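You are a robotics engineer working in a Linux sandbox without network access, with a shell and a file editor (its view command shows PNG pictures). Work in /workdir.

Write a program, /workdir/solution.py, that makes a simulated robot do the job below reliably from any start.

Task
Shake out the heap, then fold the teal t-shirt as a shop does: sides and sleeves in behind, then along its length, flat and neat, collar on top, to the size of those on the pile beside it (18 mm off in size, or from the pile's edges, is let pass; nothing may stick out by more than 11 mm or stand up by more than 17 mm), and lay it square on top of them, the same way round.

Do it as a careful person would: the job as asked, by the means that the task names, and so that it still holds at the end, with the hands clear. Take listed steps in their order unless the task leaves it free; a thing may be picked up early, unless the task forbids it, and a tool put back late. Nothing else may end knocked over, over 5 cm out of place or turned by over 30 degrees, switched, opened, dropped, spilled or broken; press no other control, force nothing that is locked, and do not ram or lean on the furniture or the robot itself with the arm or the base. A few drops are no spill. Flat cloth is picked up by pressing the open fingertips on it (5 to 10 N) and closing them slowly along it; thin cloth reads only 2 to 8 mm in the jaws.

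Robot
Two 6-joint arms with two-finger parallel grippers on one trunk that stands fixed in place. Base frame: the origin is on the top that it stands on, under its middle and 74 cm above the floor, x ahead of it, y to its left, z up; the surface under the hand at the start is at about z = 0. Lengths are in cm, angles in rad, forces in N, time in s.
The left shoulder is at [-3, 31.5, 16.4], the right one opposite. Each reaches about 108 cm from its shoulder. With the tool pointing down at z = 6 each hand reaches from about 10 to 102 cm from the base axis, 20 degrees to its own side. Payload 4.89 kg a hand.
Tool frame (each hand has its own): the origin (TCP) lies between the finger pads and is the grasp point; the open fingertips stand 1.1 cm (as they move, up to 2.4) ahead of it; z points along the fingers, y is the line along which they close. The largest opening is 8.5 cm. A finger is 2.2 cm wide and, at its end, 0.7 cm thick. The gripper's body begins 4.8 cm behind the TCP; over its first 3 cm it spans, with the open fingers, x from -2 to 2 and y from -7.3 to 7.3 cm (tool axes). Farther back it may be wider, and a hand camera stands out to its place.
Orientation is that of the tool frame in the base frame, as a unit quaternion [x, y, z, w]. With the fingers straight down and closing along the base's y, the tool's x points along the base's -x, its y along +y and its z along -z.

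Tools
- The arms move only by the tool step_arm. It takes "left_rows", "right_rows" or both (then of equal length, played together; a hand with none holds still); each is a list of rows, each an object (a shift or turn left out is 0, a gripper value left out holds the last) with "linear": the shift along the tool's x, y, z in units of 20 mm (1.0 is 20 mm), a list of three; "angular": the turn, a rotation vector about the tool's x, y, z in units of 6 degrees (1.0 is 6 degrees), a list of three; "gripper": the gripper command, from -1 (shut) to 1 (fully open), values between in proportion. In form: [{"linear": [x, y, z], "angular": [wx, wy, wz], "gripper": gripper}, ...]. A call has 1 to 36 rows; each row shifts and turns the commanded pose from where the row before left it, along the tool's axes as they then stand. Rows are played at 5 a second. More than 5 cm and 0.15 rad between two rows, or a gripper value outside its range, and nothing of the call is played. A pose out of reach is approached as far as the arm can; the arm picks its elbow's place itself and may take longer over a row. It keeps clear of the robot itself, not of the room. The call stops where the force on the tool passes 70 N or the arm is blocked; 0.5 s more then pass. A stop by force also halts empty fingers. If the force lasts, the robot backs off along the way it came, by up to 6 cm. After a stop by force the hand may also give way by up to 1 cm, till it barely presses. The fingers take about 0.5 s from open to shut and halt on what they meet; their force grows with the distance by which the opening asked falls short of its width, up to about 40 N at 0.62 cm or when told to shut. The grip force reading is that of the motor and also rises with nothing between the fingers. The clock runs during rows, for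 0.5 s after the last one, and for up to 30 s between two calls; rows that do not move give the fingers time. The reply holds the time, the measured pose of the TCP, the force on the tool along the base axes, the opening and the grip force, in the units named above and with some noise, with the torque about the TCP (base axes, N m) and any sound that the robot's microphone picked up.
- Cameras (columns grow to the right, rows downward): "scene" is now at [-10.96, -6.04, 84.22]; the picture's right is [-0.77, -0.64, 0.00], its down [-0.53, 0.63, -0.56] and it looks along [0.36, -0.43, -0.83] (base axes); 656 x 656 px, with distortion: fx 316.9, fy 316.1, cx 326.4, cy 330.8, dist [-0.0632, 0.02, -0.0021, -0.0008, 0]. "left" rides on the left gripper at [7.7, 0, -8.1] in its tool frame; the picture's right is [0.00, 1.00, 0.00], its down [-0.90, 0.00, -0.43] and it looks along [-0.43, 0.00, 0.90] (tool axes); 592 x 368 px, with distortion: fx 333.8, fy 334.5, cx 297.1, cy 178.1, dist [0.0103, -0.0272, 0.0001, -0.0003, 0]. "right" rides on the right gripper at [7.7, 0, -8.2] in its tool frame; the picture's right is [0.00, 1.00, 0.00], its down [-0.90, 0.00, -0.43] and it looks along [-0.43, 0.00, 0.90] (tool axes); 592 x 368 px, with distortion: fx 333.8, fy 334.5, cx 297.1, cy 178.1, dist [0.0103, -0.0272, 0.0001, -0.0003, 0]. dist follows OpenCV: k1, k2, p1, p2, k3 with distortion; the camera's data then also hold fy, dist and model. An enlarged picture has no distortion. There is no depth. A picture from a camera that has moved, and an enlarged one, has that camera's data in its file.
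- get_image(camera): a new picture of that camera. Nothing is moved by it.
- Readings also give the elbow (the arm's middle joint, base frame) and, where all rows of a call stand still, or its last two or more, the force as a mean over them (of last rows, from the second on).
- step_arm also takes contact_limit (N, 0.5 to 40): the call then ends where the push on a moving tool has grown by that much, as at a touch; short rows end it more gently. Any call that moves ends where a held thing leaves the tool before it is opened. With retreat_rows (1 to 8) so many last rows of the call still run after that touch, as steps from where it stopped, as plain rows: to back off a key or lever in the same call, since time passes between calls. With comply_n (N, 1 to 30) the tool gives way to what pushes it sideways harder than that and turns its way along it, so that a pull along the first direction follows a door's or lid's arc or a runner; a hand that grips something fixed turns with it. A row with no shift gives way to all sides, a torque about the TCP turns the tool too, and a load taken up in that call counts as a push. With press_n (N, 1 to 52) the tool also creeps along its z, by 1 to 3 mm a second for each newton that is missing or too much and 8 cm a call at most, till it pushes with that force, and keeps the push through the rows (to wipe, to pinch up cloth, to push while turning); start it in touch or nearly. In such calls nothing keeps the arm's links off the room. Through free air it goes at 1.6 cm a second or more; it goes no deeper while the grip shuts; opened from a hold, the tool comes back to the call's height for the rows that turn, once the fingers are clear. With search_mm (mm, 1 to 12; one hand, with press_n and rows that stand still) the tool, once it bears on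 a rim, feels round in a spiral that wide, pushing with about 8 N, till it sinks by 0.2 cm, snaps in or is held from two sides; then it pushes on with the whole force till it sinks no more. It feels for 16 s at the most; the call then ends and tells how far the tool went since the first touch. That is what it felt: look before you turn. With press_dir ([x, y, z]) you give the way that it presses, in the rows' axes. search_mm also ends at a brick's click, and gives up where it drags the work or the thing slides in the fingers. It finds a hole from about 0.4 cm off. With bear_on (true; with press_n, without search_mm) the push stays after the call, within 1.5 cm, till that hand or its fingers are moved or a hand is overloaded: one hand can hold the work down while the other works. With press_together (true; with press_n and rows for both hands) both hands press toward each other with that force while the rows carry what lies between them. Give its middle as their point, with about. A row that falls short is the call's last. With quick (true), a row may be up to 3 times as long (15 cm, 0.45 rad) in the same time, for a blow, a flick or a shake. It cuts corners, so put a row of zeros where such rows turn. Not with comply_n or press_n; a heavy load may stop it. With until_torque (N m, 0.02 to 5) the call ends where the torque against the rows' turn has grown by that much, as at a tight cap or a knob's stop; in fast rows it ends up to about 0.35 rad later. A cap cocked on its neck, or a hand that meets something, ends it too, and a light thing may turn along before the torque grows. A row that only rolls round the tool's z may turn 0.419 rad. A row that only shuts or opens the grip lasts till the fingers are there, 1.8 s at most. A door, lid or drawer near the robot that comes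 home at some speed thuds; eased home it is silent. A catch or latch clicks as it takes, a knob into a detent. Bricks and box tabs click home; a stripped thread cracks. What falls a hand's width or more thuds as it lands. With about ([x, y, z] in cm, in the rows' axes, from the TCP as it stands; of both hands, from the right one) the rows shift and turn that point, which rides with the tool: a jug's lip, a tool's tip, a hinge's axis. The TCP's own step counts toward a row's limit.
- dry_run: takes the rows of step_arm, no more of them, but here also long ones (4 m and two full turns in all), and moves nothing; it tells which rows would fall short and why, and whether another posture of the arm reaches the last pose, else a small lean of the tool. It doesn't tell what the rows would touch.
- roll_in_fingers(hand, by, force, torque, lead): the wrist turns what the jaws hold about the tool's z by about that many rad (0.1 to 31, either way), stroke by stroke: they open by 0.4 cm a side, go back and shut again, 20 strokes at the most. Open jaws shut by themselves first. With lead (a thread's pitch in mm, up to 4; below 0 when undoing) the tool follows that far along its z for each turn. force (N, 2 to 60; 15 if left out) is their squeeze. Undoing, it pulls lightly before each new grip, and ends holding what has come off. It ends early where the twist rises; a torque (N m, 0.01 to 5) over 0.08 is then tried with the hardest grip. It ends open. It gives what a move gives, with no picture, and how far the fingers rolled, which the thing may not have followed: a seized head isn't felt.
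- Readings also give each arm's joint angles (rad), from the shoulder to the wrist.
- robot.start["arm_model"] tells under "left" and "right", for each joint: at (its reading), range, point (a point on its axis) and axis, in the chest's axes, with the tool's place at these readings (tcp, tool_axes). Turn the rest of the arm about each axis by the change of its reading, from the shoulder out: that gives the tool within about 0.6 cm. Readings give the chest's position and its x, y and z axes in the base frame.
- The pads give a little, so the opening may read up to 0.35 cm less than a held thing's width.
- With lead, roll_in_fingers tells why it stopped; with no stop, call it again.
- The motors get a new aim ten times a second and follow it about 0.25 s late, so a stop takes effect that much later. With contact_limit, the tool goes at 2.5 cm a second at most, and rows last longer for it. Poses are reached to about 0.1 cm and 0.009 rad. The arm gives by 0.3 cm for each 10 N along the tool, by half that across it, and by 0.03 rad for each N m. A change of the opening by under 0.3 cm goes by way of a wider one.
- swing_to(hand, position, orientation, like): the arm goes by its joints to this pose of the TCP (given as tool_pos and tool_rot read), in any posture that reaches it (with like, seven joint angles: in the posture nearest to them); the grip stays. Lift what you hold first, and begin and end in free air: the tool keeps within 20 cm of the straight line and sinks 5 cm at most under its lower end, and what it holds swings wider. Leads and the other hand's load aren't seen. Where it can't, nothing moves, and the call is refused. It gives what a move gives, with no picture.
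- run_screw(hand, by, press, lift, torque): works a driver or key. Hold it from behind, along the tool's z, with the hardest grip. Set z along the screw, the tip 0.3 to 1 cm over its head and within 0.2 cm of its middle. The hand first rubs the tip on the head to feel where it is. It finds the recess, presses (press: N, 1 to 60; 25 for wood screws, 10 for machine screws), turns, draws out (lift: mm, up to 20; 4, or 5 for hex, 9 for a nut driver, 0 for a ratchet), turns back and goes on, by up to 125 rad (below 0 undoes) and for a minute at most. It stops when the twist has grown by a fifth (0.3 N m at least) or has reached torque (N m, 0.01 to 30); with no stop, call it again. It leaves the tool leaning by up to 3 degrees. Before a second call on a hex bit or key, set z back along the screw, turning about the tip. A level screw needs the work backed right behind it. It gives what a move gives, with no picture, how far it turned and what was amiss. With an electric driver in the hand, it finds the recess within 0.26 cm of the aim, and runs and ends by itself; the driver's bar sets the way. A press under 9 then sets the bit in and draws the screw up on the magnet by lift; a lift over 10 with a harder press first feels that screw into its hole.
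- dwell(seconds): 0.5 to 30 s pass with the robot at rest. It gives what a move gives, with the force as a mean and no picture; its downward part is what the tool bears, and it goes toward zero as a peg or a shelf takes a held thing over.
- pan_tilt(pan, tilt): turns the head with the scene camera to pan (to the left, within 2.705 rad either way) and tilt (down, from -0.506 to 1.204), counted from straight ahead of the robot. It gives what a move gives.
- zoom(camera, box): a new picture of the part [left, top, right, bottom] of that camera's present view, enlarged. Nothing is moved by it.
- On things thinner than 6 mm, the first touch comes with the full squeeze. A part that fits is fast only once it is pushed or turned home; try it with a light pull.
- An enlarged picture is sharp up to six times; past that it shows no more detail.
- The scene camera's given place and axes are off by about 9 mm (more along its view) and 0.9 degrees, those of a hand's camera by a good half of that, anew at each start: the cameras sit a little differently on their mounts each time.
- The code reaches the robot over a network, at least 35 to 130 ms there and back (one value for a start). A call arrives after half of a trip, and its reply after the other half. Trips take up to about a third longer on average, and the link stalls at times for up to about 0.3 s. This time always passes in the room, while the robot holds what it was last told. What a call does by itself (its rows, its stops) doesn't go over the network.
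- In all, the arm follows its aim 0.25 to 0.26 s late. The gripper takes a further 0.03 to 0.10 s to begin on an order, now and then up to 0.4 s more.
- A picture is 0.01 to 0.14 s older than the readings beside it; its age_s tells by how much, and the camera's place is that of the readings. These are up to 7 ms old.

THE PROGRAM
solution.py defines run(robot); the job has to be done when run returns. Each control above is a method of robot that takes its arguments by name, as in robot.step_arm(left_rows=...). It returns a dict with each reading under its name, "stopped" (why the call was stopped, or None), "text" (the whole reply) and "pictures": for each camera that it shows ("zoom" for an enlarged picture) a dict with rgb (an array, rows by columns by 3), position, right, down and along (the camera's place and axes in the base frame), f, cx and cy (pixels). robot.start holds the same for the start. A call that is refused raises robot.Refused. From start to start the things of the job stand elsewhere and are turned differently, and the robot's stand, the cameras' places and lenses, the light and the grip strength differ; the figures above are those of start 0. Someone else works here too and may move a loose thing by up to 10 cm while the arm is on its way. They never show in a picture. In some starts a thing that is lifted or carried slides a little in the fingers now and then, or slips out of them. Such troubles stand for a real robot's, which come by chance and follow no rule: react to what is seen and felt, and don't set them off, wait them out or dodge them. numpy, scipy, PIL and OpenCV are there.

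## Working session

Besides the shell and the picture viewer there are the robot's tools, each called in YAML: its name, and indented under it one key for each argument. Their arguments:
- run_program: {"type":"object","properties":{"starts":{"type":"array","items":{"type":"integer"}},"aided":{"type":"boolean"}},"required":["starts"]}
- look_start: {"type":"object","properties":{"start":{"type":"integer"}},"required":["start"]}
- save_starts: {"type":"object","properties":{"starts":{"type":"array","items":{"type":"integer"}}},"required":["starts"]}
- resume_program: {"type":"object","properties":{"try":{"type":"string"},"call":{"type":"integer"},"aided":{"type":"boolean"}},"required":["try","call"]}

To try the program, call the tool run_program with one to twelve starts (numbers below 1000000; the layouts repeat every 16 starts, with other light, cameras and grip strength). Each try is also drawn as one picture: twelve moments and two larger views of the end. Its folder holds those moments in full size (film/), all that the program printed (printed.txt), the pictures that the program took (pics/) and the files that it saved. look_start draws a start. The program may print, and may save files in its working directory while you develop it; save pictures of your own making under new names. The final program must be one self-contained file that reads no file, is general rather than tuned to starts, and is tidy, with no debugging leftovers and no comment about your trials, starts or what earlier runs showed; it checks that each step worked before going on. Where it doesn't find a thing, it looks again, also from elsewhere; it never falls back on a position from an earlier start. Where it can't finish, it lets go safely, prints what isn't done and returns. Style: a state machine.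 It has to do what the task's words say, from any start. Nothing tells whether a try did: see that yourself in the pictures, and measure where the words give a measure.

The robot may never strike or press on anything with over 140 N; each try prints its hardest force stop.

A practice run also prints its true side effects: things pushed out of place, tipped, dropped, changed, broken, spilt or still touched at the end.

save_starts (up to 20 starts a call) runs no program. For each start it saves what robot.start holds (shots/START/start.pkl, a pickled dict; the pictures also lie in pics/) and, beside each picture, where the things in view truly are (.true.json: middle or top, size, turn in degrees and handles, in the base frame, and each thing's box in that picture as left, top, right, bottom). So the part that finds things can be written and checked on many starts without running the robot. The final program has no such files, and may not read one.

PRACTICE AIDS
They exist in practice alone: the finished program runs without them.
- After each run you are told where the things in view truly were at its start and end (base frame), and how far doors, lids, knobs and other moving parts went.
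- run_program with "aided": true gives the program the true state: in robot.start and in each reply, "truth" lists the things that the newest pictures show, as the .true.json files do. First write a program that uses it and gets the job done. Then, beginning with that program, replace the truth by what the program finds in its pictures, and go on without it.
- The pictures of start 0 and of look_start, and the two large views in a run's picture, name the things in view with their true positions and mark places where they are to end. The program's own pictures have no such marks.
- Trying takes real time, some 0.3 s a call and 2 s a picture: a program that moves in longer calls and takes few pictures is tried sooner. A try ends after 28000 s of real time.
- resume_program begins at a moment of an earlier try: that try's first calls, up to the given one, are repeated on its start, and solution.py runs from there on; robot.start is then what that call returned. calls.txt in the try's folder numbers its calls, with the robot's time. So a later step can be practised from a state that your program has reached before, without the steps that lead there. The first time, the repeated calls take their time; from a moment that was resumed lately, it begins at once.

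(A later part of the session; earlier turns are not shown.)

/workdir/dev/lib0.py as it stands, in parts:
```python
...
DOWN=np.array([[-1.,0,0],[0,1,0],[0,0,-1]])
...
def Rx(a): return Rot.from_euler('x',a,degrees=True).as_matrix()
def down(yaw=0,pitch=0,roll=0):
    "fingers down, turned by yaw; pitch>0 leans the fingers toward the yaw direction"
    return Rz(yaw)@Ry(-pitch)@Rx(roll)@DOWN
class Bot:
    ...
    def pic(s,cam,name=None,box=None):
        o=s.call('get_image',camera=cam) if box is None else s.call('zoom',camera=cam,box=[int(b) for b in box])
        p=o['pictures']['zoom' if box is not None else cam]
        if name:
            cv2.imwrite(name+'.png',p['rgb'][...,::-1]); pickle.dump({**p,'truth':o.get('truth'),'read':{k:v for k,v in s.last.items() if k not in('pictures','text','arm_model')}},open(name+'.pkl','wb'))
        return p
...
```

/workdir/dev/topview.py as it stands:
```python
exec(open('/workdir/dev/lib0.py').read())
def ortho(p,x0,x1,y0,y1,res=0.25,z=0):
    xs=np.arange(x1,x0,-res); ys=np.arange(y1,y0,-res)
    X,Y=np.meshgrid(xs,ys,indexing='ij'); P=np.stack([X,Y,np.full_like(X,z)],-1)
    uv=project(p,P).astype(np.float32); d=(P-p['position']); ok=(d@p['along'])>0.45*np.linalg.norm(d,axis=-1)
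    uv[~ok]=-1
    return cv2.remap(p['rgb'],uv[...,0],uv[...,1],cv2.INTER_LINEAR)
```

```bash
cd /workdir; cat > dev/arm.py <<'EOF'
exec(open('/workdir/dev/topview.py').read())
S0=pickle.load(open('/workdir/shots/0/start.pkl','rb'))
CH=np.array([0,0,16.4]); IDX=[0,1,3,4,5,6]
class Arm:
    def __init__(s,h,S=S0):
        m=S['arm_model'][h]; s.h=h
        s.at=np.array(m['at'])[IDX]; s.rng=np.array(m['range'])[IDX]; s.pt=np.array(m['point'])[IDX]+CH; s.ax=np.array(m['axis'])[IDX]
        s.ax/=np.linalg.norm(s.ax,axis=1)[:,None]
        s.tcp=np.array(m['tcp'])+CH; s.R=np.array(m['tool_axes']).T
    def fk(s,q):
        R=np.eye(3); t=np.zeros(3); P=[];A=[]
        for i in range(6):
            P.append(R@s.pt[i]+t); A.append(R@s.ax[i])
            r=Rot.from_rotvec(s.ax[i]*(q[i]-s.at[i])).as_matrix()
            t=t+R@(s.pt[i]-r@s.pt[i]); R=R@r
        return R@s.tcp+t,R@s.R,np.array(P),np.array(A)
    def ik(s,p,R,q=None,n=60):
        q=(s.at if q is None else q).copy()
        for _ in range(n):
            x,S,P,A=s.fk(q); e=np.r_[p-x,30*Rot.from_matrix(R@S.T).as_rotvec()]
            if np.linalg.norm(e)<0.02: break
            J=np.vstack([np.cross(A,x-P).T,30*A.T])
            d=J.T@np.linalg.solve(J@J.T+4*np.eye(6),e); q=np.clip(q+d*min(1,0.3/abs(d).max()),s.rng[:,0],s.rng[:,1])
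        return q,np.linalg.norm(e)
    def track(s,poses,q=None):
        q=(s.at if q is None else q).copy()
        for p,R in poses:
            x,S,_,_=s.fk(q); rv=Rot.from_matrix(S.T@R).as_rotvec()
            for u in np.linspace(0.1,1,10): q,e=s.ik(x+(np.array(p)-x)*u,S@Rot.from_rotvec(rv*u).as_matrix(),q)
        return q,e
    def rep(s,p,R,q=None):
        q,e=s.track([(p,R)],q); x,S,P,A=s.fk(q)
        print(s.h,np.array(p,float),'err %.1f'%e,'q',q,'elbow',P[2].round(0),'w1',P[3].round(0),'w2',P[4].round(0),'w3',P[5].round(0))
        return q
L,Rr=Arm('left'),Arm('right')
EOF
python3 - <<'EOF'
exec(open('/workdir/dev/arm.py').read())
print('roll tilt (yaw 0, fingers lean toward the middle)')
for z in (60,70,78,85):
    for t in (30,60,80):
        Rr.rep([38,-5,z],Rx(t)@DOWN); L.rep([38,5,z],Rx(-t)@DOWN)
print('pitch tilt toward the middle')
for z in (30,75,85):
    for t in (60,85):
        Rr.rep([38,-5,z],down(90,t)); L.rep([38,5,z],down(-90,t))
print('pitch forward')
for z in (70,80):
    for t in (45,70):
        Rr.rep([42,-18,z],down(0,t)); L.rep([42,18,z],down(0,t))
print('pile')
for p in ([-2,-22,4],[10,-22,4],[10,-22,30],[25,-66,4],[12,-66,4],[0,-66,4]):
    Rr.rep(p,down(0,0)); L.rep(p,down(0,0))
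EOF
```

```text
roll tilt (yaw 0, fingers lean toward the middle)
right [38. -5. 60.] err 0.0 q [ 0.32 -0.12  1.14  1.2   1.08  0.37] elbow [  1. -43.  59.] w1 [ 33. -32.  79.] w2 [ 29. -20.  79.] w3 [ 38. -12.  72.]
left [38.  5. 60.] err 0.0 q [ 0.32 -0.12  1.14  1.2   1.08  0.37] elbow [ 1. 43. 59.] w1 [33. 32. 79.] w2 [29. 20. 79.] w3 [38. 12. 72.]
right [38. -5. 60.] err 0.0 q [ 0.08 -0.32  1.53  1.35  0.53  0.16] elbow [ -7. -42.  57.] w1 [ 29. -39.  71.] w2 [ 28. -27.  71.] w3 [ 38. -17.  67.]
left [38.  5. 60.] err 0.0 q [ 0.08 -0.32  1.53  1.35  0.53  0.16] elbow [-7. 42. 57.] w1 [29. 39. 71.] w2 [28. 27. 71.] w3 [38. 17. 67.]
right [38. -5. 60.] err 0.0 q [-0.01 -0.39  1.73  1.3   0.17 -0.05] elbow [-10. -41.  56.] w1 [ 28. -41.  65.] w2 [ 28. -29.  65.] w3 [ 38. -19.  62.]
left [38.  5. 60.] err 0.0 q [-0.01 -0.39  1.73  1.3   0.17 -0.04] elbow [-10.  41.  56.] w1 [28. 41. 65.] w2 [28. 29. 65.] w3 [38. 19. 62.]
right [38. -5. 70.] err 0.0 q [0.32 0.09 0.6  0.87 1.08 0.37] elbow [  9. -40.  59.] w1 [ 33. -32.  89.] w2 [ 29. -20.  89.] w3 [ 38. -12.  82.]
left [38.  5. 70.] err 0.0 q [0.32 0.09 0.6  0.86 1.08 0.37] elbow [ 9. 40. 59.] w1 [33. 32. 89.] w2 [29. 20. 89.] w3 [38. 12. 82.]
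right [38. -5. 70.] err 0.0 q [ 0.08 -0.21  1.16  1.09  0.53  0.16] elbow [ -3. -42.  58.] w1 [ 29. -39.  81.] w2 [ 28. -27.  81.] w3 [ 38. -17.  77.]
left [38.  5. 70.] err 0.0 q [ 0.08 -0.21  1.16  1.09  0.53  0.16] elbow [-3. 42. 58.] w1 [29. 39. 81.] w2 [28. 27. 81.] w3 [38. 17. 77.]
right [38. -5. 70.] err 0.0 q [-0.01 -0.31  1.41  1.05  0.17 -0.05] elbow [ -7. -41.  57.] w1 [ 28. -41.  75.] w2 [ 28. -29.  75.] w3 [ 38. -19.  72.]
left [38.  5. 70.] err 0.0 q [-0.01 -0.31  1.41  1.06  0.17 -0.04] elbow [-7. 41. 57.] w1 [28. 41. 75.] w2 [28. 29. 75.] w3 [38. 19. 72.]
right [38. -5. 78.] err 16.7 q [0.31 0.48 0.03 0.35 1.05 0.39] elbow [ 25. -35.  54.] w1 [ 43. -29.  88.] w2 [ 39. -17.  88.] w3 [ 46. -10.  78.]
left [38.  5. 78.] err 16.6 q [0.31 0.48 0.03 0.35 1.05 0.39] elbow [24. 35. 54.] w1 [43. 29. 88.] w2 [39. 17. 88.] w3 [46. 10. 78.]
right [38. -5. 78.] err 0.0 q [ 0.08 -0.05  0.75  0.84  0.53  0.16] elbow [  4. -41.  59.] w1 [ 29. -39.  89.] w2 [ 28. -27.  89.] w3 [ 38. -17.  85.]
left [38.  5. 78.] err 0.0 q [ 0.08 -0.05  0.75  0.84  0.53  0.16] elbow [ 4. 41. 59.] w1 [29. 39. 89.] w2 [28. 27. 89.] w3 [38. 17. 85.]
right [38. -5. 78.] err 0.0 q [-0.01 -0.2   1.09  0.85  0.17 -0.05] elbow [ -3. -41.  58.] w1 [ 28. -41.  83.] w2 [ 28. -29.  83.] w3 [ 38. -19.  80.]
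left [38.  5. 78.] err 0.0 q [-0.01 -0.2   1.1   0.85  0.17 -0.04] elbow [-3. 41. 58.] w1 [28. 41. 83.] w2 [28. 29. 83.] w3 [38. 19. 80.]
right [38. -5. 85.] err 89.7 q [ 0.17  1.33  0.03 -0.98  0.92  0.31] elbow [ 47. -34.  27.] w1 [ 84. -28.  35.] w2 [ 82. -15.  35.] w3 [ 69. -11.  33.]
left [38.  5. 85.] err 89.8 q [ 0.18  1.33  0.03 -0.98  0.93  0.32] elbow [47. 34. 27.] w1 [84. 27. 35.] w2 [82. 15. 35.] w3 [69. 11. 33.]
right [38. -5. 85.] err 3.3 q [0.08 0.3  0.03 0.43 0.52 0.19] elbow [ 19. -40.  57.] w1 [ 31. -39.  94.] w2 [ 30. -27.  94.] w3 [ 40. -17.  90.]
left [38.  5. 85.] err 3.3 q [0.08 0.3  0.03 0.43 0.52 0.19] elbow [19. 40. 57.] w1 [31. 39. 94.] w2 [30. 27. 94.] w3 [40. 17. 90.]
right [38. -5. 85.] err 0.0 q [-0.01 -0.05  0.72  0.62  0.17 -0.05] elbow [  4. -41.  59.] w1 [ 28. -41.  90.] w2 [ 28. -29.  90.] w3 [ 38. -19.  87.]
left [38.  5. 85.] err 0.0 q [-0.01 -0.06  0.73  0.63  0.17 -0.04] elbow [ 4. 41. 59.] w1 [28. 41. 90.] w2 [28. 29. 90.] w3 [38. 19. 87.]
pitch tilt toward the middle
right [38. -5. 30.] err 0.0 q [ 0.08 -0.29  2.3   2.14  0.53 -1.41] elbow [ -6. -42.  57.] w1 [ 29. -39.  41.] w2 [ 28. -27.  41.] w3 [ 38. -17.  37.]
left [38.  5. 30.] err 0.0 q [ 0.08 -0.29  2.3   2.14  0.53 -1.41] elbow [-6. 42. 57.] w1 [29. 39. 41.] w2 [28. 27. 41.] w3 [38. 17. 37.]
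right [38. -5. 30.] err 0.0 q [-0.02 -0.21  2.44  2.04  0.09 -1.76] elbow [ -3. -41.  58.] w1 [ 28. -42.  34.] w2 [ 28. -29.  34.] w3 [ 38. -19.  31.]
left [38.  5. 30.] err 0.0 q [-0.02 -0.21  2.45  2.06  0.09 -1.75] elbow [-3. 41. 58.] w1 [28. 42. 34.] w2 [28. 29. 34.] w3 [38. 19. 31.]
right [38. -5. 75.] err 0.0 q [ 0.08 -0.12  0.93  0.95  0.53 -1.41] elbow [  1. -42.  59.] w1 [ 29. -39.  86.] w2 [ 28. -27.  86.] w3 [ 38. -17.  82.]
left [38.  5. 75.] err 0.0 q [ 0.08 -0.12  0.93  0.95  0.53 -1.41] elbow [ 1. 42. 59.] w1 [29. 39. 86.] w2 [28. 27. 86.] w3 [38. 17. 82.]
right [38. -5. 75.] err 0.0 q [-0.02 -0.26  1.25  0.8   0.09 -1.76] elbow [ -5. -41.  58.] w1 [ 28. -42.  79.] w2 [ 28. -29.  79.] w3 [ 38. -19.  76.]
left [38.  5. 75.] err 0.0 q [-0.02 -0.26  1.25  0.82  0.09 -1.75] elbow [-5. 41. 57.] w1 [28. 42. 79.] w2 [28. 29. 79.] w3 [38. 19. 76.]
right [38. -5. 85.] err 3.3 q [ 0.08  0.3   0.03  0.43  0.52 -1.39] elbow [ 19. -40.  57.] w1 [ 31. -39.  94.] w2 [ 30. -27.  94.] w3 [ 40. -17.  90.]
left [38.  5. 85.] err 3.4 q [ 0.08  0.3   0.03  0.43  0.52 -1.39] elbow [19. 40. 57.] w1 [31. 39. 94.] w2 [30. 27. 94.] w3 [40. 17. 90.]
right [38. -5. 85.] err 0.0 q [-0.02 -0.07  0.76  0.5   0.09 -1.76] elbow [  3. -41.  59.] w1 [ 28. -42.  89.] w2 [ 28. -29.  89.] w3 [ 38. -19.  86.]
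left [38.  5. 85.] err 0.0 q [-0.02 -0.08  0.77  0.52  0.09 -1.75] elbow [ 3. 41. 59.] w1 [28. 42. 89.] w2 [28. 29. 89.] w3 [38. 19. 86.]
pitch forward
right [ 42. -18.  70.] err 0.0 q [ 0.45 -0.28  1.22  1.67  1.88  0.33] elbow [ -5. -46.  57.] w1 [ 24. -33.  80.] w2 [ 18. -21.  80.] w3 [ 32. -18.  80.]
left [42. 18. 70.] err 0.0 q [ 0.45 -0.28  1.22  1.67  1.88  0.33] elbow [-5. 46. 57.] w1 [24. 33. 80.] w2 [18. 21. 80.] w3 [32. 18. 80.]
right [ 42. -18.  70.] err 0.0 q [ 0.56 -0.41  1.62  2.38  2.09  0.21] elbow [ -9. -50.  55.] w1 [ 23. -31.  69.] w2 [ 16. -20.  69.] w3 [ 29. -18.  75.]
left [42. 18. 70.] err 0.0 q [ 0.56 -0.41  1.62  2.38  2.09  0.21] elbow [-9. 50. 55.] w1 [23. 31. 69.] w2 [16. 20. 69.] w3 [29. 18. 75.]
right [ 42. -18.  80.] err 0.0 q [ 0.45 -0.07  0.71  1.36  1.88  0.33] elbow [  3. -43.  59.] w1 [ 24. -33.  90.] w2 [ 18. -21.  90.] w3 [ 32. -18.  90.]
left [42. 18. 80.] err 0.0 q [ 0.45 -0.07  0.71  1.37  1.88  0.33] elbow [ 3. 43. 59.] w1 [24. 33. 90.] w2 [18. 21. 90.] w3 [32. 18. 90.]
right [ 42. -18.  80.] err 0.0 q [ 0.56 -0.3   1.27  2.14  2.09  0.21] elbow [ -5. -48.  57.] w1 [ 23. -31.  79.] w2 [ 16. -20.  79.] w3 [ 29. -18.  85.]
left [42. 18. 80.] err 0.0 q [ 0.56 -0.3   1.27  2.14  2.09  0.21] elbow [-5. 48. 57.] w1 [23. 31. 79.] w2 [16. 20. 79.] w3 [29. 18. 85.]
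pile
right [ -2. -22.   4.] err 0.0 q [ 1.28 -0.64  2.82  2.18  1.57  1.28] elbow [ -2. -66.  50.] w1 [  7. -35.  28.] w2 [ -5. -32.  28.] w3 [ -2. -22.  18.]
left [ -2. -22.   4.] err 0.0 q [1.49 0.55 1.69 2.24 1.57 1.49] elbow [ 7. 20. 53.] w1 [ 10. -11.  28.] w2 [ -3. -12.  28.] w3 [ -2. -22.  18.]
right [ 10. -22.   4.] err 0.0 q [ 0.66 -0.74  2.83  2.1   1.57  0.66] elbow [-17. -59.  48.] w1 [ 10. -38.  28.] w2 [  2. -28.  28.] w3 [ 10. -22.  18.]
left [ 10. -22.   4.] err 0.0 q [1.3  0.55 1.7  2.25 1.57 1.3 ] elbow [11. 21. 53.] w1 [20. -9. 28.] w2 [  7. -12.  28.] w3 [ 10. -22.  18.]
right [ 10. -22.  30.] err 0.0 q [ 0.66 -0.87  2.17  1.3   1.57  0.66] elbow [-20. -61.  44.] w1 [ 10. -38.  54.] w2 [  2. -28.  54.] w3 [ 10. -22.  44.]
left [ 10. -22.  30.] err 0.0 q [1.3  0.33 1.31 1.63 1.57 1.3 ] elbow [ 9. 29. 57.] w1 [20. -9. 54.] w2 [  7. -12.  54.] w3 [ 10. -22.  44.]
right [ 25. -66.   4.] err 0.0 q [-1.35 -0.18  2.62  2.44  1.57 -1.35] elbow [  5. -34.  58.] w1 [ 10. -59.  28.] w2 [ 23. -56.  28.] w3 [ 25. -66.  18.]
left [ 25. -66.   4.] err 76.1 q [1.25 1.88 0.03 0.32 1.54 1.29] elbow [18.  3.  3.] w1 [ 30. -32. -10.] w2 [ 18. -36. -10.] w3 [ 14. -26. -20.]
right [ 12. -66.   4.] err 0.0 q [-1.9  -0.43  2.76  2.32  1.57 -1.9 ] elbow [ 12. -25.  55.] w1 [  3. -52.  28.] w2 [ 15. -57.  28.] w3 [ 12. -66.  18.]
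left [ 12. -66.   4.] err 57.2 q [1.38 1.76 0.03 0.82 1.55 1.39] elbow [13.  1.  8.] w1 [ 21. -37.  -0.] w2 [  8. -39.  -0.] w3 [  8. -36. -14.]
right [  0. -66.   4.] err 0.0 q [-2.39 -0.43  2.76  2.32  1.57 -2.39] elbow [ 19. -30.  55.] w1 [ -1. -50.  28.] w2 [  7. -59.  28.] w3 [ -0. -66.  18.]
left [  0. -66.   4.] err 57.2 q [1.49 1.76 0.03 0.82 1.55 1.5 ] elbow [9. 0. 8.] w1 [ 12. -38.  -0.] w2 [ -1. -39.  -0.] w3 [ -1. -36. -14.]
```

```bash
cd /workdir; python3 - <<'EOF'
exec(open('/workdir/dev/arm.py').read())
import json
# colour statistics of table / shirt / caps under each start's light
for i in range(16):
    s=pickle.load(open(f'/workdir/shots/{i}/start.pkl','rb'))
    out=[]
    for c in ('scene','left','right'):
        p=s['pictures'][c]; im=cv2.GaussianBlur(p['rgb'].astype(np.float32),(0,0),1.2)+2
        lr=np.log(im[...,0]/im[...,1]); lb=np.log(im[...,2]/im[...,1])
        wood=(lr>0.15)&(lb<-0.25)&(im[...,1]>40); teal=(lr<-0.35)&(lb<-0.0); cap=(lb>0.03)&(lr<-0.12)
        f=lambda m:'(%.2f %.2f %3d n%5d)'%(np.median(lr[m]),np.median(lb[m]),np.median(im[...,1][m]),m.sum()) if m.sum()>50 else '-'
        out.append(f'{c[0]} W{f(wood)} T{f(teal)}'+(f' C{f(cap)}' if c=='scene' else ''))
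    print(i,*out,sep=' | ')
EOF
```

```text
0 | s W(0.22 -0.42  95 n97702) T(-0.56 -0.10  76 n  869) C(-0.31 0.07 115 n 8572) | l W(0.27 -0.46 104 n152659) T(-0.51 -0.14  79 n 8262) | r W(0.26 -0.44  85 n118255) T(-0.53 -0.13  65 n17151)
1 | s W(0.22 -0.44 119 n95715) T- C(-0.28 0.05 175 n 5713) | l W(0.22 -0.40 117 n145760) T(-0.55 -0.09  87 n 7406) | r W(0.27 -0.46 122 n154861) T(-0.49 -0.17  77 n20926)
2 | s W(0.17 -0.41  91 n72321) T(-0.63 -0.07  79 n 1719) C(-0.36 0.10 122 n13284) | l W(0.27 -0.46  95 n152641) T(-0.53 -0.14  72 n12764) | r W(0.27 -0.47  96 n139921) T(-0.50 -0.14  84 n18387)
3 | s W(0.22 -0.43 126 n85675) T(-0.53 -0.11 104 n 1631) C(-0.27 0.06 170 n11105) | l W(0.26 -0.46 111 n148037) T(-0.51 -0.13 106 n17130) | r W(0.24 -0.48  97 n120105) T(-0.55 -0.21  55 n16156)
4 | s W(0.21 -0.39 114 n110183) T(-0.53 -0.09  73 n  250) C(-0.30 0.10 151 n14343) | l W(0.26 -0.40 126 n160030) T(-0.48 -0.10  98 n  525) | r W(0.26 -0.44  90 n148141) T(-0.52 -0.12  77 n19864)
5 | s W(0.21 -0.42 113 n83557) T(-0.56 -0.10  88 n 1851) C(-0.31 0.06 128 n17821) | l W(0.24 -0.43  82 n136723) T(-0.56 -0.10  72 n13839) | r W(0.26 -0.48  76 n141352) T-
6 | s W(0.18 -0.35 139 n66095) T(-0.58 -0.02 125 n 1446) C(-0.31 0.13 169 n13917) | l W(0.22 -0.38 136 n148247) T(-0.53 -0.06 116 n 9791) | r W(0.22 -0.38 121 n141532) T(-0.55 -0.09  67 n15431)
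7 | s W(0.18 -0.40 115 n44688) T(-0.59 -0.07 101 n 1345) C(-0.34 0.10 146 n23992) | l W(0.23 -0.41 110 n146413) T- | r W(0.19 -0.40 121 n111925) T(-0.58 -0.08  92 n19080)
8 | s W(0.19 -0.30  97 n250366) T(-0.45 -0.11  79 n  906) C(-0.20 0.07 126 n10036) | l W(0.27 -0.42 108 n173109) T(-0.51 -0.11  77 n 4623) | r W(0.24 -0.40  89 n121653) T(-0.57 -0.18  41 n16563)
9 | s W(0.25 -0.43 103 n87206) T(-0.52 -0.12  87 n 2104) C(-0.27 0.05 117 n18906) | l W(0.24 -0.46  72 n146136) T(-0.58 -0.16  48 n 5233) | r W(0.26 -0.46  87 n137952) T(-0.54 -0.25  39 n11153)
10 | s W(0.22 -0.41 129 n94166) T(-0.53 -0.10  98 n 2712) C(-0.28 0.07 142 n26604) | l W(0.23 -0.42 104 n162233) T- | r W(0.25 -0.44 105 n133104) T-
11 | s W(0.25 -0.39  89 n139914) T(-0.49 -0.12  80 n 2518) C(-0.25 0.06 117 n22558) | l W(0.23 -0.35  90 n203979) T- | r W(0.27 -0.39  83 n150606) T-
12 | s W(0.22 -0.41 113 n90479) T- C(-0.31 0.08 161 n 6099) | l W(0.20 -0.40  95 n120728) T- | r W(0.24 -0.45  88 n145420) T(-0.56 -0.12  71 n25465)
13 | s W(0.24 -0.45 128 n114552) T(-0.50 -0.14 107 n 2680) C(-0.26 0.04 164 n11092) | l W(0.26 -0.46 104 n153430) T(-0.51 -0.14  87 n13170) | r W(0.26 -0.43  99 n132322) T-
14 | s W(0.27 -0.39  92 n192348) T(-0.47 -0.11  81 n  759) C(-0.24 0.07 128 n12499) | l W(0.28 -0.42  92 n169395) T(-0.43 -0.16  50 n  266) | r W(0.25 -0.42  94 n148285) T(-0.53 -0.10  75 n10762)
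15 | s W(0.25 -0.46 126 n92343) T(-0.47 -0.14 112 n  317) C(-0.25 0.04 186 n 9433) | l W(0.21 -0.43 128 n157364) T(-0.55 -0.12  88 n 4135) | r W(0.23 -0.43 108 n164148) T(-0.54 -0.11  98 n17238)
```

```bash
cd /workdir; cat > dev/lib1.py <<'EOF'
import time, pickle, os
import numpy as np, cv2
from scipy.spatial.transform import Rotation as Rot
np.set_printoptions(precision=2, suppress=True, linewidth=160)
HANDS=('left','right'); SIDE={'left':1,'right':-1}; OTHER={'left':'right','right':'left'}
DOWN=np.array([[-1.,0,0],[0,1,0],[0,0,-1]])
def Rz(a): return Rot.from_euler('z',a,degrees=True).as_matrix()
def Ry(a): return Rot.from_euler('y',a,degrees=True).as_matrix()
def Rx(a): return Rot.from_euler('x',a,degrees=True).as_matrix()
def down(yaw=0,pitch=0,roll=0): return Rz(yaw)@Ry(-pitch)@Rx(roll)@DOWN
def gcmd(w): return w/8.5*2-1
def unit(v): v=np.asarray(v,float); return v/np.linalg.norm(v)
class Bot:
    def __init__(s,robot):
        s.r=robot; s.last=robot.start; s.n=0; s.cmd={}; s.sync(); s.q=[]; s.t0=time.time(); s.ncall=0; s.dt=0
    def pos(s,h): return np.array(s.last[h+'_tool_pos'],float)
    def rot(s,h): return Rot.from_quat(s.last[h+'_tool_rot']).as_matrix()
    def sync(s,hands=HANDS):
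        for h in hands: s.cmd[h]=(s.pos(h),s.rot(h))
    def call(s,name,**k):
        t=time.time(); o=getattr(s.r,name)(**k); s.ncall+=1
        if 'left_tool_pos' in o: s.last=o
        if o.get('stopped'): print('STOPPED',name,o['stopped'])
        s.dt=time.time()-t
        return o
    def to(s,left=None,right=None,step=4.8,turn=0.145,n=None,gl=None,gr=None):
        "queue a straight move; a target is a position, or (position, rotation); None in either keeps it"
        T={}
        for h,t in (('left',left),('right',right)):
            if t is None: continue
            p,R=t if isinstance(t,tuple) else (t,None)
            T[h]=(s.cmd[h][0] if p is None else np.array(p,float),s.cmd[h][1] if R is None else R)
        m=n or 1
        for h,(q,S) in T.items():
            m=max(m,int(np.ceil(np.linalg.norm(q-s.cmd[h][0])/step)),int(np.ceil(Rot.from_matrix(s.cmd[h][1].T@S).magnitude()/turn)))
        rows=[{} for _ in range(m)]
        for h,(q,S) in T.items():
            p0,R0=s.cmd[h]; rv=Rot.from_matrix(R0.T@S).as_rotvec(); p,R=p0,R0
            for i in range(m):
                u=(i+1)/m; p1=p0+(q-p0)*u; R1=R0@Rot.from_rotvec(rv*u).as_matrix()
                rows[i][h]={'linear':(R.T@(p1-p)/2).tolist(),'angular':(rv/m/np.radians(6)).tolist()}; p,R=p1,R1
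            s.cmd[h]=(q,S)
        for h,g in (('left',gl),('right',gr)):
            if g is None: continue
            a,c=g if isinstance(g,tuple) else (g,g)
            for i in range(m): rows[i].setdefault(h,{})['gripper']=float(gcmd(a+(c-a)*(i+1)/m))
        s.q+=rows; return s
    def fast(s,**k): return s.to(step=12,turn=0.33,**k)
    def go(s,**k):
        q,s.q=s.q,[]; hands=[h for h in HANDS if any(h in r for r in q)] or ['left']
        for a in range(0,len(q),36):
            o=s.call('step_arm',**{h+'_rows':[r.get(h,{}) for r in q[a:a+36]] for h in hands},**k)
            if o['stopped']: break
        for h in hands:
            e=np.linalg.norm(s.pos(h)-s.cmd[h][0])
            if o['stopped'] or e>1.0 or 'press_n' in k:
                if 'press_n' not in k: print('  resync',h,'err %.1f'%e,[l for l in o['text'].split('\n') if not l.startswith(('left','right','chest','head','time'))])
                s.cmd[h]=(s.pos(h),s.rot(h) if Rot.from_matrix(s.cmd[h][1].T@s.rot(h)).magnitude()>0.04 else s.cmd[h][1])
        return o
    def pic(s,cam,name=None,box=None):
        o=s.call('get_image',camera=cam) if box is None else s.call('zoom',camera=cam,box=[int(b) for b in box])
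        p=o['pictures']['zoom' if box is not None else cam]
        if name:
            s.n+=1; name='%02d_%s'%(s.n,name)
            cv2.imwrite(name+'.png',p['rgb'][...,::-1]); pickle.dump({**p,'truth':o.get('truth'),'read':{k:v for k,v in s.last.items() if k not in('pictures','text','arm_model')}},open(name+'.pkl','wb'))
        return p
    def show(s,tag=''):
        o=s.last
        print('#%d'%s.ncall,tag,'t',o['time_s'],'real %.0f dt %.0f'%(time.time()-s.t0,s.dt),*[f"| {h[0]} {o[h+'_tool_pos']} F{o[h+'_force']} op {o[h+'_opening']} g {o[h+'_grip_force']}" for h in HANDS],flush=True)
def G(h,v): return {'gl' if h=='left' else 'gr':v}
def project(p,P):
    P=np.asarray(P,float)-p['position']; z=P@p['along']; x=P@p['right']/z; y=P@p['down']/z
    if p.get('dist') is not None:
        k1,k2,p1,p2,k3=p['dist']; r=x*x+y*y; c=1+k1*r+k2*r*r+k3*r**3
        x,y=x*c+2*p1*x*y+p2*(r+2*x*x),y*c+p1*(r+2*y*y)+2*p2*x*y
    return np.stack([p['f']*x+p['cx'],p.get('fy',p['f'])*y+p['cy']],-1)
def rays(p,uv):
    uv=np.asarray(uv,float).reshape(-1,1,2)
    K=np.array([[p['f'],0,p['cx']],[0,p.get('fy',p['f']),p['cy']],[0,0,1]])
    d=p.get('dist'); n=cv2.undistortPoints(uv,K,None if d is None else np.array(d,float)).reshape(-1,2)
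    return n[:,:1]*p['right']+n[:,1:]*p['down']+p['along']
def onplane(p,uv,z=0,ax=2):
    d=rays(p,uv); return p['position']+d*((z-p['position'][ax])/d[:,ax])[:,None]
def chroma(rgb,sig=0.8):
    im=cv2.GaussianBlur(rgb.astype(np.float32),(0,0),sig)+2
    return np.log(im[...,0]/im[...,1]),np.log(im[...,2]/im[...,1])
def teal(rgb):
    lr,lb=chroma(rgb); core=((lr+lb<-0.46)&(lr<-0.3)).astype(np.uint8)
    core=cv2.morphologyEx(core,cv2.MORPH_OPEN,np.ones((3,3),np.uint8))
    n,lab,st,_=cv2.connectedComponentsWithStats(core)
    if n<2: return core>0
    big=np.isin(lab,1+np.flatnonzero(st[1:,4]>0.08*st[1:,4].max())).astype(np.uint8)
    return (cv2.dilate(big,np.ones((5,5),np.uint8))>0)&(lr<-0.15)
def pix(mask): v,u=np.nonzero(mask); return np.stack([u,v],1)
def jaw_yaw(d,pref):
    "yaw whose jaws close along the plan direction d, nearest to pref"
    a=np.degrees(np.arctan2(d[1],d[0]))-90
    return pref+(a-pref+90)%180-90
def pinch(b,spots,width=5.0,force=7,above=4.0,z=2.6):
    "spots: hand -> (xy, rotation)"
    g={k:v for h in spots for k,v in G(h,width).items()}
    b.fast(**{h:([*xy[:2],z+above],R) for h,(xy,R) in spots.items()},**g)
    b.to(**{h:[*xy[:2],z] for h,(xy,R) in spots.items()},step=2.5).go(quick=True); b.show('above')
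    b.to(**{h:(None,None) for h in spots},n=3)
    b.to(**{k:(width,0) for k in g},n=6).to(**{k:0 for k in g},n=1).go(press_n=force); b.show('pinched')
EOF
cat > dev/e4.py <<'EOF'
def hang_pose(h,y,z): return (np.array([38,y,z]),Rx(-60*SIDE[h])@DOWN)
def shake(b,h,amp=14,times=2):
    p=b.cmd[h][0].copy()
    for k in range(times):
        b.to(**{h:p-[0,0,amp]},step=15).to(n=1,**{h:p-[0,0,amp]}).to(**{h:p},step=15).to(n=1,**{h:p})
def run(robot):
    b=Bot(robot); T=robot.start['truth'][0]; c=np.array(T['centre'])
    var={33.9:0,32.1:1,33.8:2,37.4:3}[round(c[0],1)]; print('variant',var)
    b.call('pan_tilt',pan=0,tilt=0.85)
    b.to(left=([36,35,40],down(0,-25)),right=([c[0],c[1],32],down(0,-25))).go()
    b.pic('right','heap')
    if var==0:
        b.to(right=([c[0]+1,c[1],16],down(0)),gr=6).go()
        b.to(right=[c[0]+1,c[1],8],step=3).to(gr=0,n=3).go(); b.show('top')
    else:
        k=np.array(T['corners'][{1:2,2:3,3:1}[var]]); d=unit((k-c)[:2]); xy=k[:2]-1.5*d; R=down(jaw_yaw(d,0))
        b.to(right=([*xy,16],R),gr=6).go()
        pinch(b,{'right':(xy,R)},6,z=3.2)
    h='right'
    for cyc in range(2):
        o=OTHER[h]; s=SIDE[h]
        p=b.cmd[h][0]
        b.to(**{h:[p[0],p[1],p[2]+10]}).fast(**{h:hang_pose(h,-s*8,76),o:([36,-s*50,30],down(0,-25))})
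        shake(b,h); b.to(n=2,**{h:(None,None)}).go(quick=True); b.show('hang')
        pic=b.pic('scene','hang',box=[150,40,510,440]); P=onplane(pic,pix(teal(pic['rgb'])),38,0); low=P[:,2].min(); Lh=76-low; print('length',Lh)
        y0=-s*20
        b.fast(**{h:hang_pose(h,y0,Lh+1)})
        d=Lh-14 if cyc==0 else min(Lh-14,40)
        b.to(**{h:([38,y0+s*(d+5),Lh-d],down(0))},step=8,turn=0.3,**{o:([36,y0,30],down(0,-25))}).go(quick=True); b.show('laid')
        b.pic('scene','laid',box=[150,180,510,500])
        pic=b.pic(o,'tip'); P=onplane(pic,pix(teal(pic['rgb'])),0.8); P=P[(abs(P[:,0]-38)<25)&(abs(P[:,1])<60)]
        t=-s*P[:,1]; tip=P[t>t.max()-0.7].mean(0); body=P[np.linalg.norm(P-tip,axis=1)<6].mean(0); dd=unit((tip-body)[:2]); print('tip',tip,dd)
        xy=tip[:2]-1.5*dd
        pinch(b,{o:(xy,down(jaw_yaw(dd,0)))},5.5)
        b.pic(o,'grasp')
        if cyc==0:
            b.to(**G(h,8.5),n=2); p=b.cmd[h][0]; b.to(**{h:p+[0,s*3,8]})
            h=o
    # both hands hold: lift, spread, look, lay down
    span=min(Lh-3,70)
    b.to(**{o:b.cmd[o][0]+[0,0,8]})
    b.fast(left=([42,span/2-3,55],Rx(-40)@DOWN),right=([42,-span/2+3,55],Rx(40)@DOWN)).to(left=[42,span/2,55],right=[42,-span/2,55],step=1.5).go(quick=True); b.show('spread')
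    b.pic('scene','spread',box=[120,80,540,440])
    b.fast(left=[50,span/2,36],right=[50,-span/2,36]).to(left=([20,span/2,5],down(0)),right=([20,-span/2,5],down(0)),step=8).to(gl=8.5,gr=8.5,n=3)
    b.to(left=[20,span/2+3,14],right=[20,-span/2-3,14]).fast(left=([36,50,35],down(0,-25)),right=([36,-50,35],down(0,-25))).go(quick=True); b.show('released')
    b.call('pan_tilt',pan=0,tilt=1.1); b.show('pan')
    b.pic('scene','flat',box=[150,120,510,420])
    b.call('dwell',seconds=1); b.show('dwell')
    b.fast(left=([36,0,50],down(0,-25))).go(quick=True); b.show('look'); b.pic('left','flat')
EOF
cat dev/lib1.py dev/e4.py > solution.py
```

```text
(no output)
```

run_program:
  starts: [3,5,9,13]
  aided: true

```text
start 3: the program ran to its end; ended at 51 s after 29 calls; force stops 0; side effects: planet tee is still touched; picture: runs/006_start3/film.png
truly, at the start (base frame, cm): teal t-shirt middle [33.9, -27.8, 3.5]; folded orange t-shirt middle [23.4, -63.7, 3.1], turned -96.0 degrees; folded grey t-shirt middle [24.3, -65.1, 1.0], turned -98.0 degrees
truly, at the end (base frame, cm): teal t-shirt middle [30.9, -7.2, 25.6]; folded orange t-shirt middle [23.4, -63.7, 3.1], turned -96.0 degrees; folded grey t-shirt middle [24.3, -65.1, 1.0], turned -98.0 degrees
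variant 0
#5 top t 8.7 real 45 dt 40 | l [36.02, 34.92, 39.89] F[0.5, 0.3, 0.7] op 8.52 g 0.0 | r [34.79, -27.68, 7.99] F[0.1, -0.6, 0.2] op 0.83 g 20.8
#6 hang t 13.4 real 105 dt 60 | l [36.0, 50.01, 29.89] F[0.2, -0.1, -0.4] op 8.52 g 0.1 | r [38.31, 8.38, 75.98] F[0.5, 0.3, -1.0] op 0.77 g 20.1
length 39.507281168030715
#8 laid t 16.4 real 144 dt 36 | l [35.86, 20.06, 29.93] F[-0.2, 0.3, 0.0] op 8.52 g 0.0 | r [37.79, -10.49, 13.85] F[-0.3, 0.0, 0.4] op 0.74 g 18.9
tip [30.08 12.27  0.8 ] [-0.37  0.93]
#11 above t 18.2 real 167 dt 18 | l [30.67, 10.89, 2.61] F[-0.2, 0.0, 0.8] op 5.58 g 0.2 | r [37.82, -10.47, 13.86] F[0.3, 0.6, -0.6] op 0.74 g 18.9
#12 pinched t 21.8 real 213 dt 45 | l [30.68, 10.83, 2.85] F[1.3, -1.8, 7.1] op 0.71 g 12.9 | r [37.81, -10.46, 13.85] F[-1.4, 1.3, -1.8] op 0.74 g 19.2
#14 hang t 28.2 real 299 dt 83 | l [38.13, -7.92, 75.74] F[0.4, 0.4, -0.9] op 0.71 g 12.4 | r [36.0, -49.88, 30.02] F[0.5, -0.3, -0.7] op 8.5 g 0.1
length 53.848037856985215
#16 laid t 31.1 real 337 dt 34 | l [37.92, 24.78, 13.61] F[0.4, -0.9, 0.5] op 0.71 g 12.1 | r [35.9, -19.92, 29.93] F[0.4, 0.2, 1.2] op 8.5 g 0.0
tip [ 36.49 -21.07   0.8 ] [ 0.28 -0.96]
#19 above t 32.9 real 357 dt 15 | l [37.91, 24.79, 13.71] F[-1.0, 0.1, -0.5] op 0.71 g 11.8 | r [36.02, -19.57, 2.62] F[0.3, -0.2, 0.2] op 5.54 g 0.7
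#20 pinched t 41.5 real 439 dt 82 | l [37.9, 24.78, 13.71] F[-1.0, 0.0, -0.1] op 0.71 g 12.0 | r [36.03, -19.56, 2.77] F[0.6, 0.7, 7.1] op 0.83 g 2.4
#22 spread t 43.8 real 467 dt 25 | l [41.9, 25.49, 54.61] F[0.6, -0.9, 0.5] op 0.71 g 11.9 | r [41.98, -25.26, 54.69] F[0.4, 1.7, -0.9] op 0.43 g 18.4
  resync left err 39.0 []
  resync right err 39.0 []
#24 released t 46.1 real 495 dt 25 | l [23.04, 25.43, 7.65] F[0.8, -3.3, 0.1] op 0.71 g 12.3 | r [22.95, -25.44, 7.63] F[-0.2, 3.6, -0.1] op 0.43 g 18.2
#25 pan t 47.4 real 506 dt 11 | l [23.05, 25.4, 7.7] F[0.2, -3.5, -0.4] op 0.71 g 12.4 | r [23.02, -25.47, 7.64] F[-0.4, 4.0, -0.8] op 0.43 g 17.6
#27 dwell t 49.1 real 525 dt 16 | l [23.05, 25.4, 7.7] F[-0.1, -3.4, 0.0] op 0.71 g 12.5 | r [23.02, -25.47, 7.64] F[0.1, 3.5, -0.6] op 0.43 g 18.5
#28 look t 50.9 real 546 dt 20 | l [35.98, -0.18, 49.74] F[-1.4, -2.8, -4.3] op 0.71 g 12.4 | r [23.12, -25.45, 7.94] F[0.7, 2.6, 4.2] op 0.43 g 17.7

start 5: the program ran to its end; ended at 49 s after 30 calls; force stops 0; side effects: planet tee is still touched; picture: runs/006_start5/film.png
truly, at the start (base frame, cm): teal t-shirt middle [32.1, -26.9, 3.5]
truly, at the end (base frame, cm): teal t-shirt middle [32.1, -8.2, 20.3]; folded orange t-shirt middle [19.4, -60.0, 3.1], turned -84.0 degrees; folded grey t-shirt middle [20.8, -60.2, 1.0], turned -86.0 degrees
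variant 1
#5 above t 7.0 real 17 dt 12 | l [35.92, 34.83, 39.86] F[0.2, -0.1, -0.1] op 8.53 g 0.1 | r [33.54, -36.4, 3.31] F[0.1, 0.2, 0.7] op 5.98 g 0.0
#6 pinched t 9.8 real 56 dt 39 | l [35.92, 34.83, 39.86] F[-0.4, 0.9, 0.4] op 8.53 g 0.0 | r [33.49, -36.44, 3.11] F[0.3, 0.3, 6.2] op 0.2 g 34.6
#7 hang t 14.7 real 118 dt 62 | l [36.02, 49.96, 30.08] F[-0.9, -0.1, 0.2] op 8.53 g 0.1 | r [37.29, 7.47, 75.92] F[-0.2, 0.1, -1.3] op 0.2 g 33.3
length 58.07706448374839
#9 laid t 18.0 real 152 dt 30 | l [35.95, 19.94, 30.0] F[-0.1, 0.0, -0.3] op 8.53 g 0.0 | r [38.07, -29.45, 13.73] F[0.8, 0.4, 0.6] op 0.17 g 33.2
tip [31.27  8.55  0.8 ] [-0.3   0.95]
#12 above t 20.0 real 171 dt 13 | l [31.6, 7.2, 2.64] F[-0.5, 0.6, -0.5] op 5.52 g 0.1 | r [38.1, -29.45, 13.72] F[0.6, 0.1, 0.2] op 0.17 g 33.8
#13 pinched t 24.0 real 205 dt 34 | l [31.64, 7.08, 2.62] F[0.4, -1.4, 7.2] op 0.31 g 27.0 | r [38.09, -29.44, 13.73] F[-0.1, 0.8, 0.2] op 0.17 g 33.4
#15 hang t 30.4 real 277 dt 70 | l [38.16, -7.5, 76.4] F[-0.6, 0.8, -0.8] op 0.31 g 26.1 | r [36.25, -49.99, 29.68] F[0.2, 0.4, 1.4] op 8.52 g 0.1
length 59.04777613200088
#17 laid t 33.2 real 313 dt 32 | l [37.71, 25.26, 18.7] F[0.6, -0.5, 0.2] op 0.31 g 25.7 | r [36.07, -20.05, 29.64] F[-0.1, 0.4, -0.2] op 8.52 g 0.0
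tip [ 36.07 -20.79   0.8 ] [-0.02 -1.  ]
#20 above t 35.1 real 336 dt 16 | l [37.84, 25.24, 18.66] F[-0.3, -0.2, -0.2] op 0.31 g 25.9 | r [35.95, -19.66, 2.54] F[-0.2, -0.1, 0.8] op 5.52 g 0.5
#21 pinched t 39.5 real 374 dt 38 | l [37.84, 25.23, 18.66] F[0.0, -0.1, 0.3] op 0.31 g 25.8 | r [35.98, -19.61, 2.66] F[-0.2, 1.3, 1.9] op 0.42 g 36.9
#23 spread t 41.8 real 403 dt 25 | l [41.96, 28.15, 54.77] F[0.2, -4.0, -0.2] op 0.31 g 25.5 | r [41.89, -27.88, 54.5] F[1.0, 3.7, -1.3] op 0.42 g 37.2
  resync left err 34.7 []
  resync right err 35.6 []
#25 released t 44.2 real 431 dt 26 | l [25.18, 28.14, 10.28] F[-0.6, -7.3, -0.4] op 0.32 g 26.2 | r [24.83, -27.64, 9.58] F[-0.7, 6.6, 0.6] op 0.42 g 37.0
#26 pan t 45.5 real 442 dt 11 | l [25.21, 28.14, 10.3] F[-0.5, -6.2, -0.3] op 0.32 g 26.5 | r [24.87, -27.64, 9.53] F[-0.5, 7.2, 0.5] op 0.42 g 36.6
#28 dwell t 47.3 real 462 dt 16 | l [25.21, 28.14, 10.29] F[0.0, -6.7, -0.7] op 0.32 g 26.5 | r [24.87, -27.64, 9.53] F[0.0, 5.5, -0.3] op 0.42 g 36.4
#29 look t 49.0 real 478 dt 16 | l [36.08, -0.05, 49.95] F[-0.3, -0.3, -1.3] op 0.28 g 24.7 | r [24.93, -27.67, 9.75] F[-0.4, 1.2, -0.2] op 0.35 g 36.2

start 9: the program ran to its end; ended at 56 s after 30 calls; force stops 0; side effects: none; picture: runs/006_start9/film.png
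truly, at the start (base frame, cm): teal t-shirt middle [33.8, -27.5, 3.5]; folded orange t-shirt middle [22.6, -64.8, 3.1], turned -85.0 degrees; folded grey t-shirt middle [24.0, -65.1, 1.0], turned -87.0 degrees
truly, at the end (base frame, cm): teal t-shirt middle [24.6, -1.3, 1.6]; folded orange t-shirt middle [22.6, -64.8, 3.1], turned -85.0 degrees; folded grey t-shirt middle [24.0, -65.1, 1.0], turned -87.0 degrees
variant 2
#5 above t 7.7 real 17 dt 11 | l [35.78, 34.94, 39.94] F[-0.7, 1.1, -0.1] op 8.52 g 0.2 | r [44.18, -29.88, 3.18] F[0.7, 0.4, 0.9] op 6.03 g 0.2
#6 pinched t 16.1 real 114 dt 97 | l [35.77, 34.93, 39.94] F[0.9, 0.0, -0.3] op 8.52 g 0.0 | r [44.18, -29.83, 3.08] F[-1.2, 0.1, 7.0] op 0.6 g 11.1
#7 hang t 21.0 real 184 dt 70 | l [36.04, 49.91, 30.02] F[0.5, -0.7, 0.7] op 8.52 g 0.1 | r [38.59, 7.67, 75.95] F[0.4, 0.3, -0.3] op 0.49 g 22.4
length 40.2014370482535
#9 laid t 23.9 real 222 dt 36 | l [35.8, 19.95, 29.99] F[-0.3, -1.0, 0.2] op 8.52 g 0.1 | r [37.8, -11.39, 13.37] F[-0.1, -0.5, 0.0] op 0.44 g 22.8
tip [48.94 24.56  0.8 ] [0.24 0.97]
#12 above t 25.8 real 246 dt 18 | l [48.55, 22.95, 2.68] F[-1.0, 0.4, 4.5] op 5.55 g 1.4 | r [37.83, -11.36, 13.41] F[-0.9, 0.2, 0.6] op 0.44 g 22.9
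#13 pinched t 29.6 real 304 dt 57 | l [48.58, 22.98, 3.07] F[-1.5, -1.9, 6.5] op 0.73 g 12.7 | r [37.82, -11.35, 13.41] F[-0.8, 0.5, 0.2] op 0.44 g 22.8
#15 hang t 35.8 real 389 dt 82 | l [38.04, -8.37, 76.01] F[-0.3, -0.7, -1.2] op 0.62 g 10.1 | r [36.09, -49.88, 29.57] F[-0.2, -0.2, -0.5] op 8.5 g 0.1
length 42.99850438476897
#17 laid t 38.4 real 425 dt 33 | l [37.82, 14.05, 13.83] F[-0.7, 0.0, -0.5] op 0.43 g 22.7 | r [35.81, -19.8, 29.45] F[0.1, 0.0, -0.1] op 8.5 g 0.1
tip [ 46.84 -24.12   0.8 ] [ 0.17 -0.98]
#20 above t 40.3 real 446 dt 15 | l [37.81, 14.04, 13.93] F[0.1, 0.7, -0.4] op 0.43 g 22.6 | r [46.46, -22.97, 2.54] F[-1.3, -0.1, 0.4] op 5.53 g 0.4
#21 pinched t 43.9 real 486 dt 41 | l [37.8, 14.04, 13.93] F[0.3, 0.3, 0.3] op 0.43 g 22.9 | r [46.52, -22.91, 2.83] F[-1.2, 2.1, 6.7] op 0.63 g 12.9
#23 spread t 46.2 real 518 dt 28 | l [41.84, 19.95, 54.8] F[-0.5, -1.2, -0.1] op 0.43 g 22.6 | r [41.89, -20.06, 54.48] F[0.1, 0.7, 0.1] op 0.44 g 23.0
  resync left err 1.1 []
#25 released t 50.9 real 567 dt 46 | l [35.86, 49.84, 33.97] F[0.1, -0.2, 0.3] op 8.51 g 0.1 | r [36.07, -50.26, 34.83] F[0.7, -1.1, 0.4] op 8.54 g 0.1
#26 pan t 52.2 real 568 dt 2 | l [35.86, 49.88, 33.95] F[0.3, 0.0, -0.4] op 8.51 g 0.0 | r [36.02, -50.27, 34.79] F[0.2, 0.2, 0.0] op 8.54 g 0.1
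#28 dwell t 53.9 real 571 dt 1 | l [35.86, 49.88, 33.95] F[0.7, 0.8, -0.2] op 8.51 g 0.1 | r [36.02, -50.27, 34.79] F[0.2, -0.8, -0.7] op 8.54 g 0.1
#29 look t 55.5 real 573 dt 1 | l [36.21, -0.05, 50.84] F[-0.1, -0.8, -1.0] op 8.51 g 0.0 | r [36.02, -50.28, 34.8] F[0.8, -0.6, 0.2] op 8.54 g 0.1

start 13: the program ran to its end; ended at 53 s after 30 calls; force stops 0; side effects: planet tee is still touched; picture: runs/006_start13/film.png
truly, at the start (base frame, cm): teal t-shirt middle [37.4, -28.4, 3.5]
truly, at the end (base frame, cm): teal t-shirt middle [36.6, -24.8, 2.5]; folded orange t-shirt middle [17.6, -60.3, 3.1], turned -82.0 degrees; folded grey t-shirt middle [19.0, -60.4, 1.0], turned -85.0 degrees
.3
#7 hang t 16.4 real 123 dt 57 | l [36.0, 50.13, 30.11] F[-1.4, 0.7, 0.3] op 8.51 g 0.0 | r [38.01, 8.34, 75.77] F[0.7, -0.2, -1.8] op 0.32 g 31.0
length 54.24659762743613
#9 laid t 19.2 real 158 dt 33 | l [35.87, 19.98, 30.09] F[-0.3, 0.4, -0.4] op 8.51 g 0.0 | r [37.95, -25.09, 13.84] F[0.4, 0.4, -0.4] op 0.28 g 30.8
tip [43.52 14.21  0.8 ] [0.24 0.97]
#12 above t 21.1 real 182 dt 18 | l [43.16, 12.7, 2.69] F[0.7, 0.1, 0.3] op 5.51 g 0.9 | r [37.96, -25.08, 13.85] F[-0.1, -0.2, -0.5] op 0.28 g 30.6
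#13 pinched t 29.4 real 301 dt 119 | l [43.18, 12.63, 2.78] F[-1.6, -0.4, 6.4] op 0.69 g 5.3 | r [37.96, -25.06, 13.85] F[0.2, 0.5, 0.5] op 0.28 g 30.4
#15 hang t 35.6 real 379 dt 75 | l [37.9, -7.71, 75.76] F[0.1, -1.2, -1.4] op 0.65 g 3.9 | r [35.95, -50.02, 29.7] F[-0.7, -0.3, -0.1] op 8.52 g 0.2
length 59.622981600390176
#17 laid t 38.5 real 415 dt 33 | l [38.01, 24.96, 19.43] F[0.0, 0.4, -0.5] op 0.6 g 2.9 | r [35.85, -20.07, 29.8] F[0.3, -0.2, 0.3] op 8.52 g 0.1
tip [ 35.9  -20.05   0.8 ] [-0.28 -0.96]
#20 above t 40.2 real 433 dt 14 | l [38.02, 24.98, 19.44] F[-0.1, -0.3, -0.4] op 0.6 g 3.5 | r [36.27, -18.63, 2.53] F[-1.4, 0.0, 6.5] op 5.56 g 1.5
#21 pinched t 43.6 real 468 dt 34 | l [38.02, 24.96, 19.43] F[0.9, 0.7, -1.2] op 0.62 g 3.5 | r [36.35, -18.54, 2.92] F[0.5, 1.6, 7.6] op 0.52 g 20.5
STOPPED step_arm stopped in row 8 (left hand): the held thing left the tool; the commanded pose is now the measured one
  resync left err 0.2 ['stopped in row 8 (left hand): the held thing left the tool; the commanded pose is now the measured one']
  resync right err 0.4 ['stopped in row 8 (left hand): the held thing left the tool; the commanded pose is now the measured one']
#23 spread t 46.2 real 508 dt 38 | l [41.95, 28.35, 54.86] F[-0.7, -0.3, 0.5] op 0.0 g 18.4 | r [41.7, -28.38, 54.7] F[0.4, 0.0, -0.7] op 0.49 g 20.2
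  resync left err 34.6 []
  resync right err 34.5 []
#25 released t 48.2 real 541 dt 31 | l [25.27, 28.46, 10.12] F[-0.1, -0.2, 0.3] op 0.0 g 18.4 | r [25.15, -28.37, 10.37] F[-0.3, 0.2, 0.7] op 0.49 g 20.0
#26 pan t 49.5 real 554 dt 13 | l [25.29, 28.47, 10.16] F[0.6, -0.4, 0.7] op 0.0 g 18.0 | r [25.17, -28.38, 10.42] F[0.4, 0.0, 0.4] op 0.49 g 19.9
#28 dwell t 51.1 real 576 dt 19 | l [25.29, 28.47, 10.16] F[0.0, -0.4, 0.2] op 0.0 g 18.1 | r [25.17, -28.38, 10.42] F[0.2, 0.3, 0.3] op 0.49 g 20.2
#29 look t 52.8 real 600 dt 23 | l [36.08, -0.4, 49.98] F[0.3, -0.1, -0.5] op 0.0 g 18.5 | r [25.2, -28.38, 10.42] F[0.4, 0.0, 0.1] op 0.49 g 19.8
```

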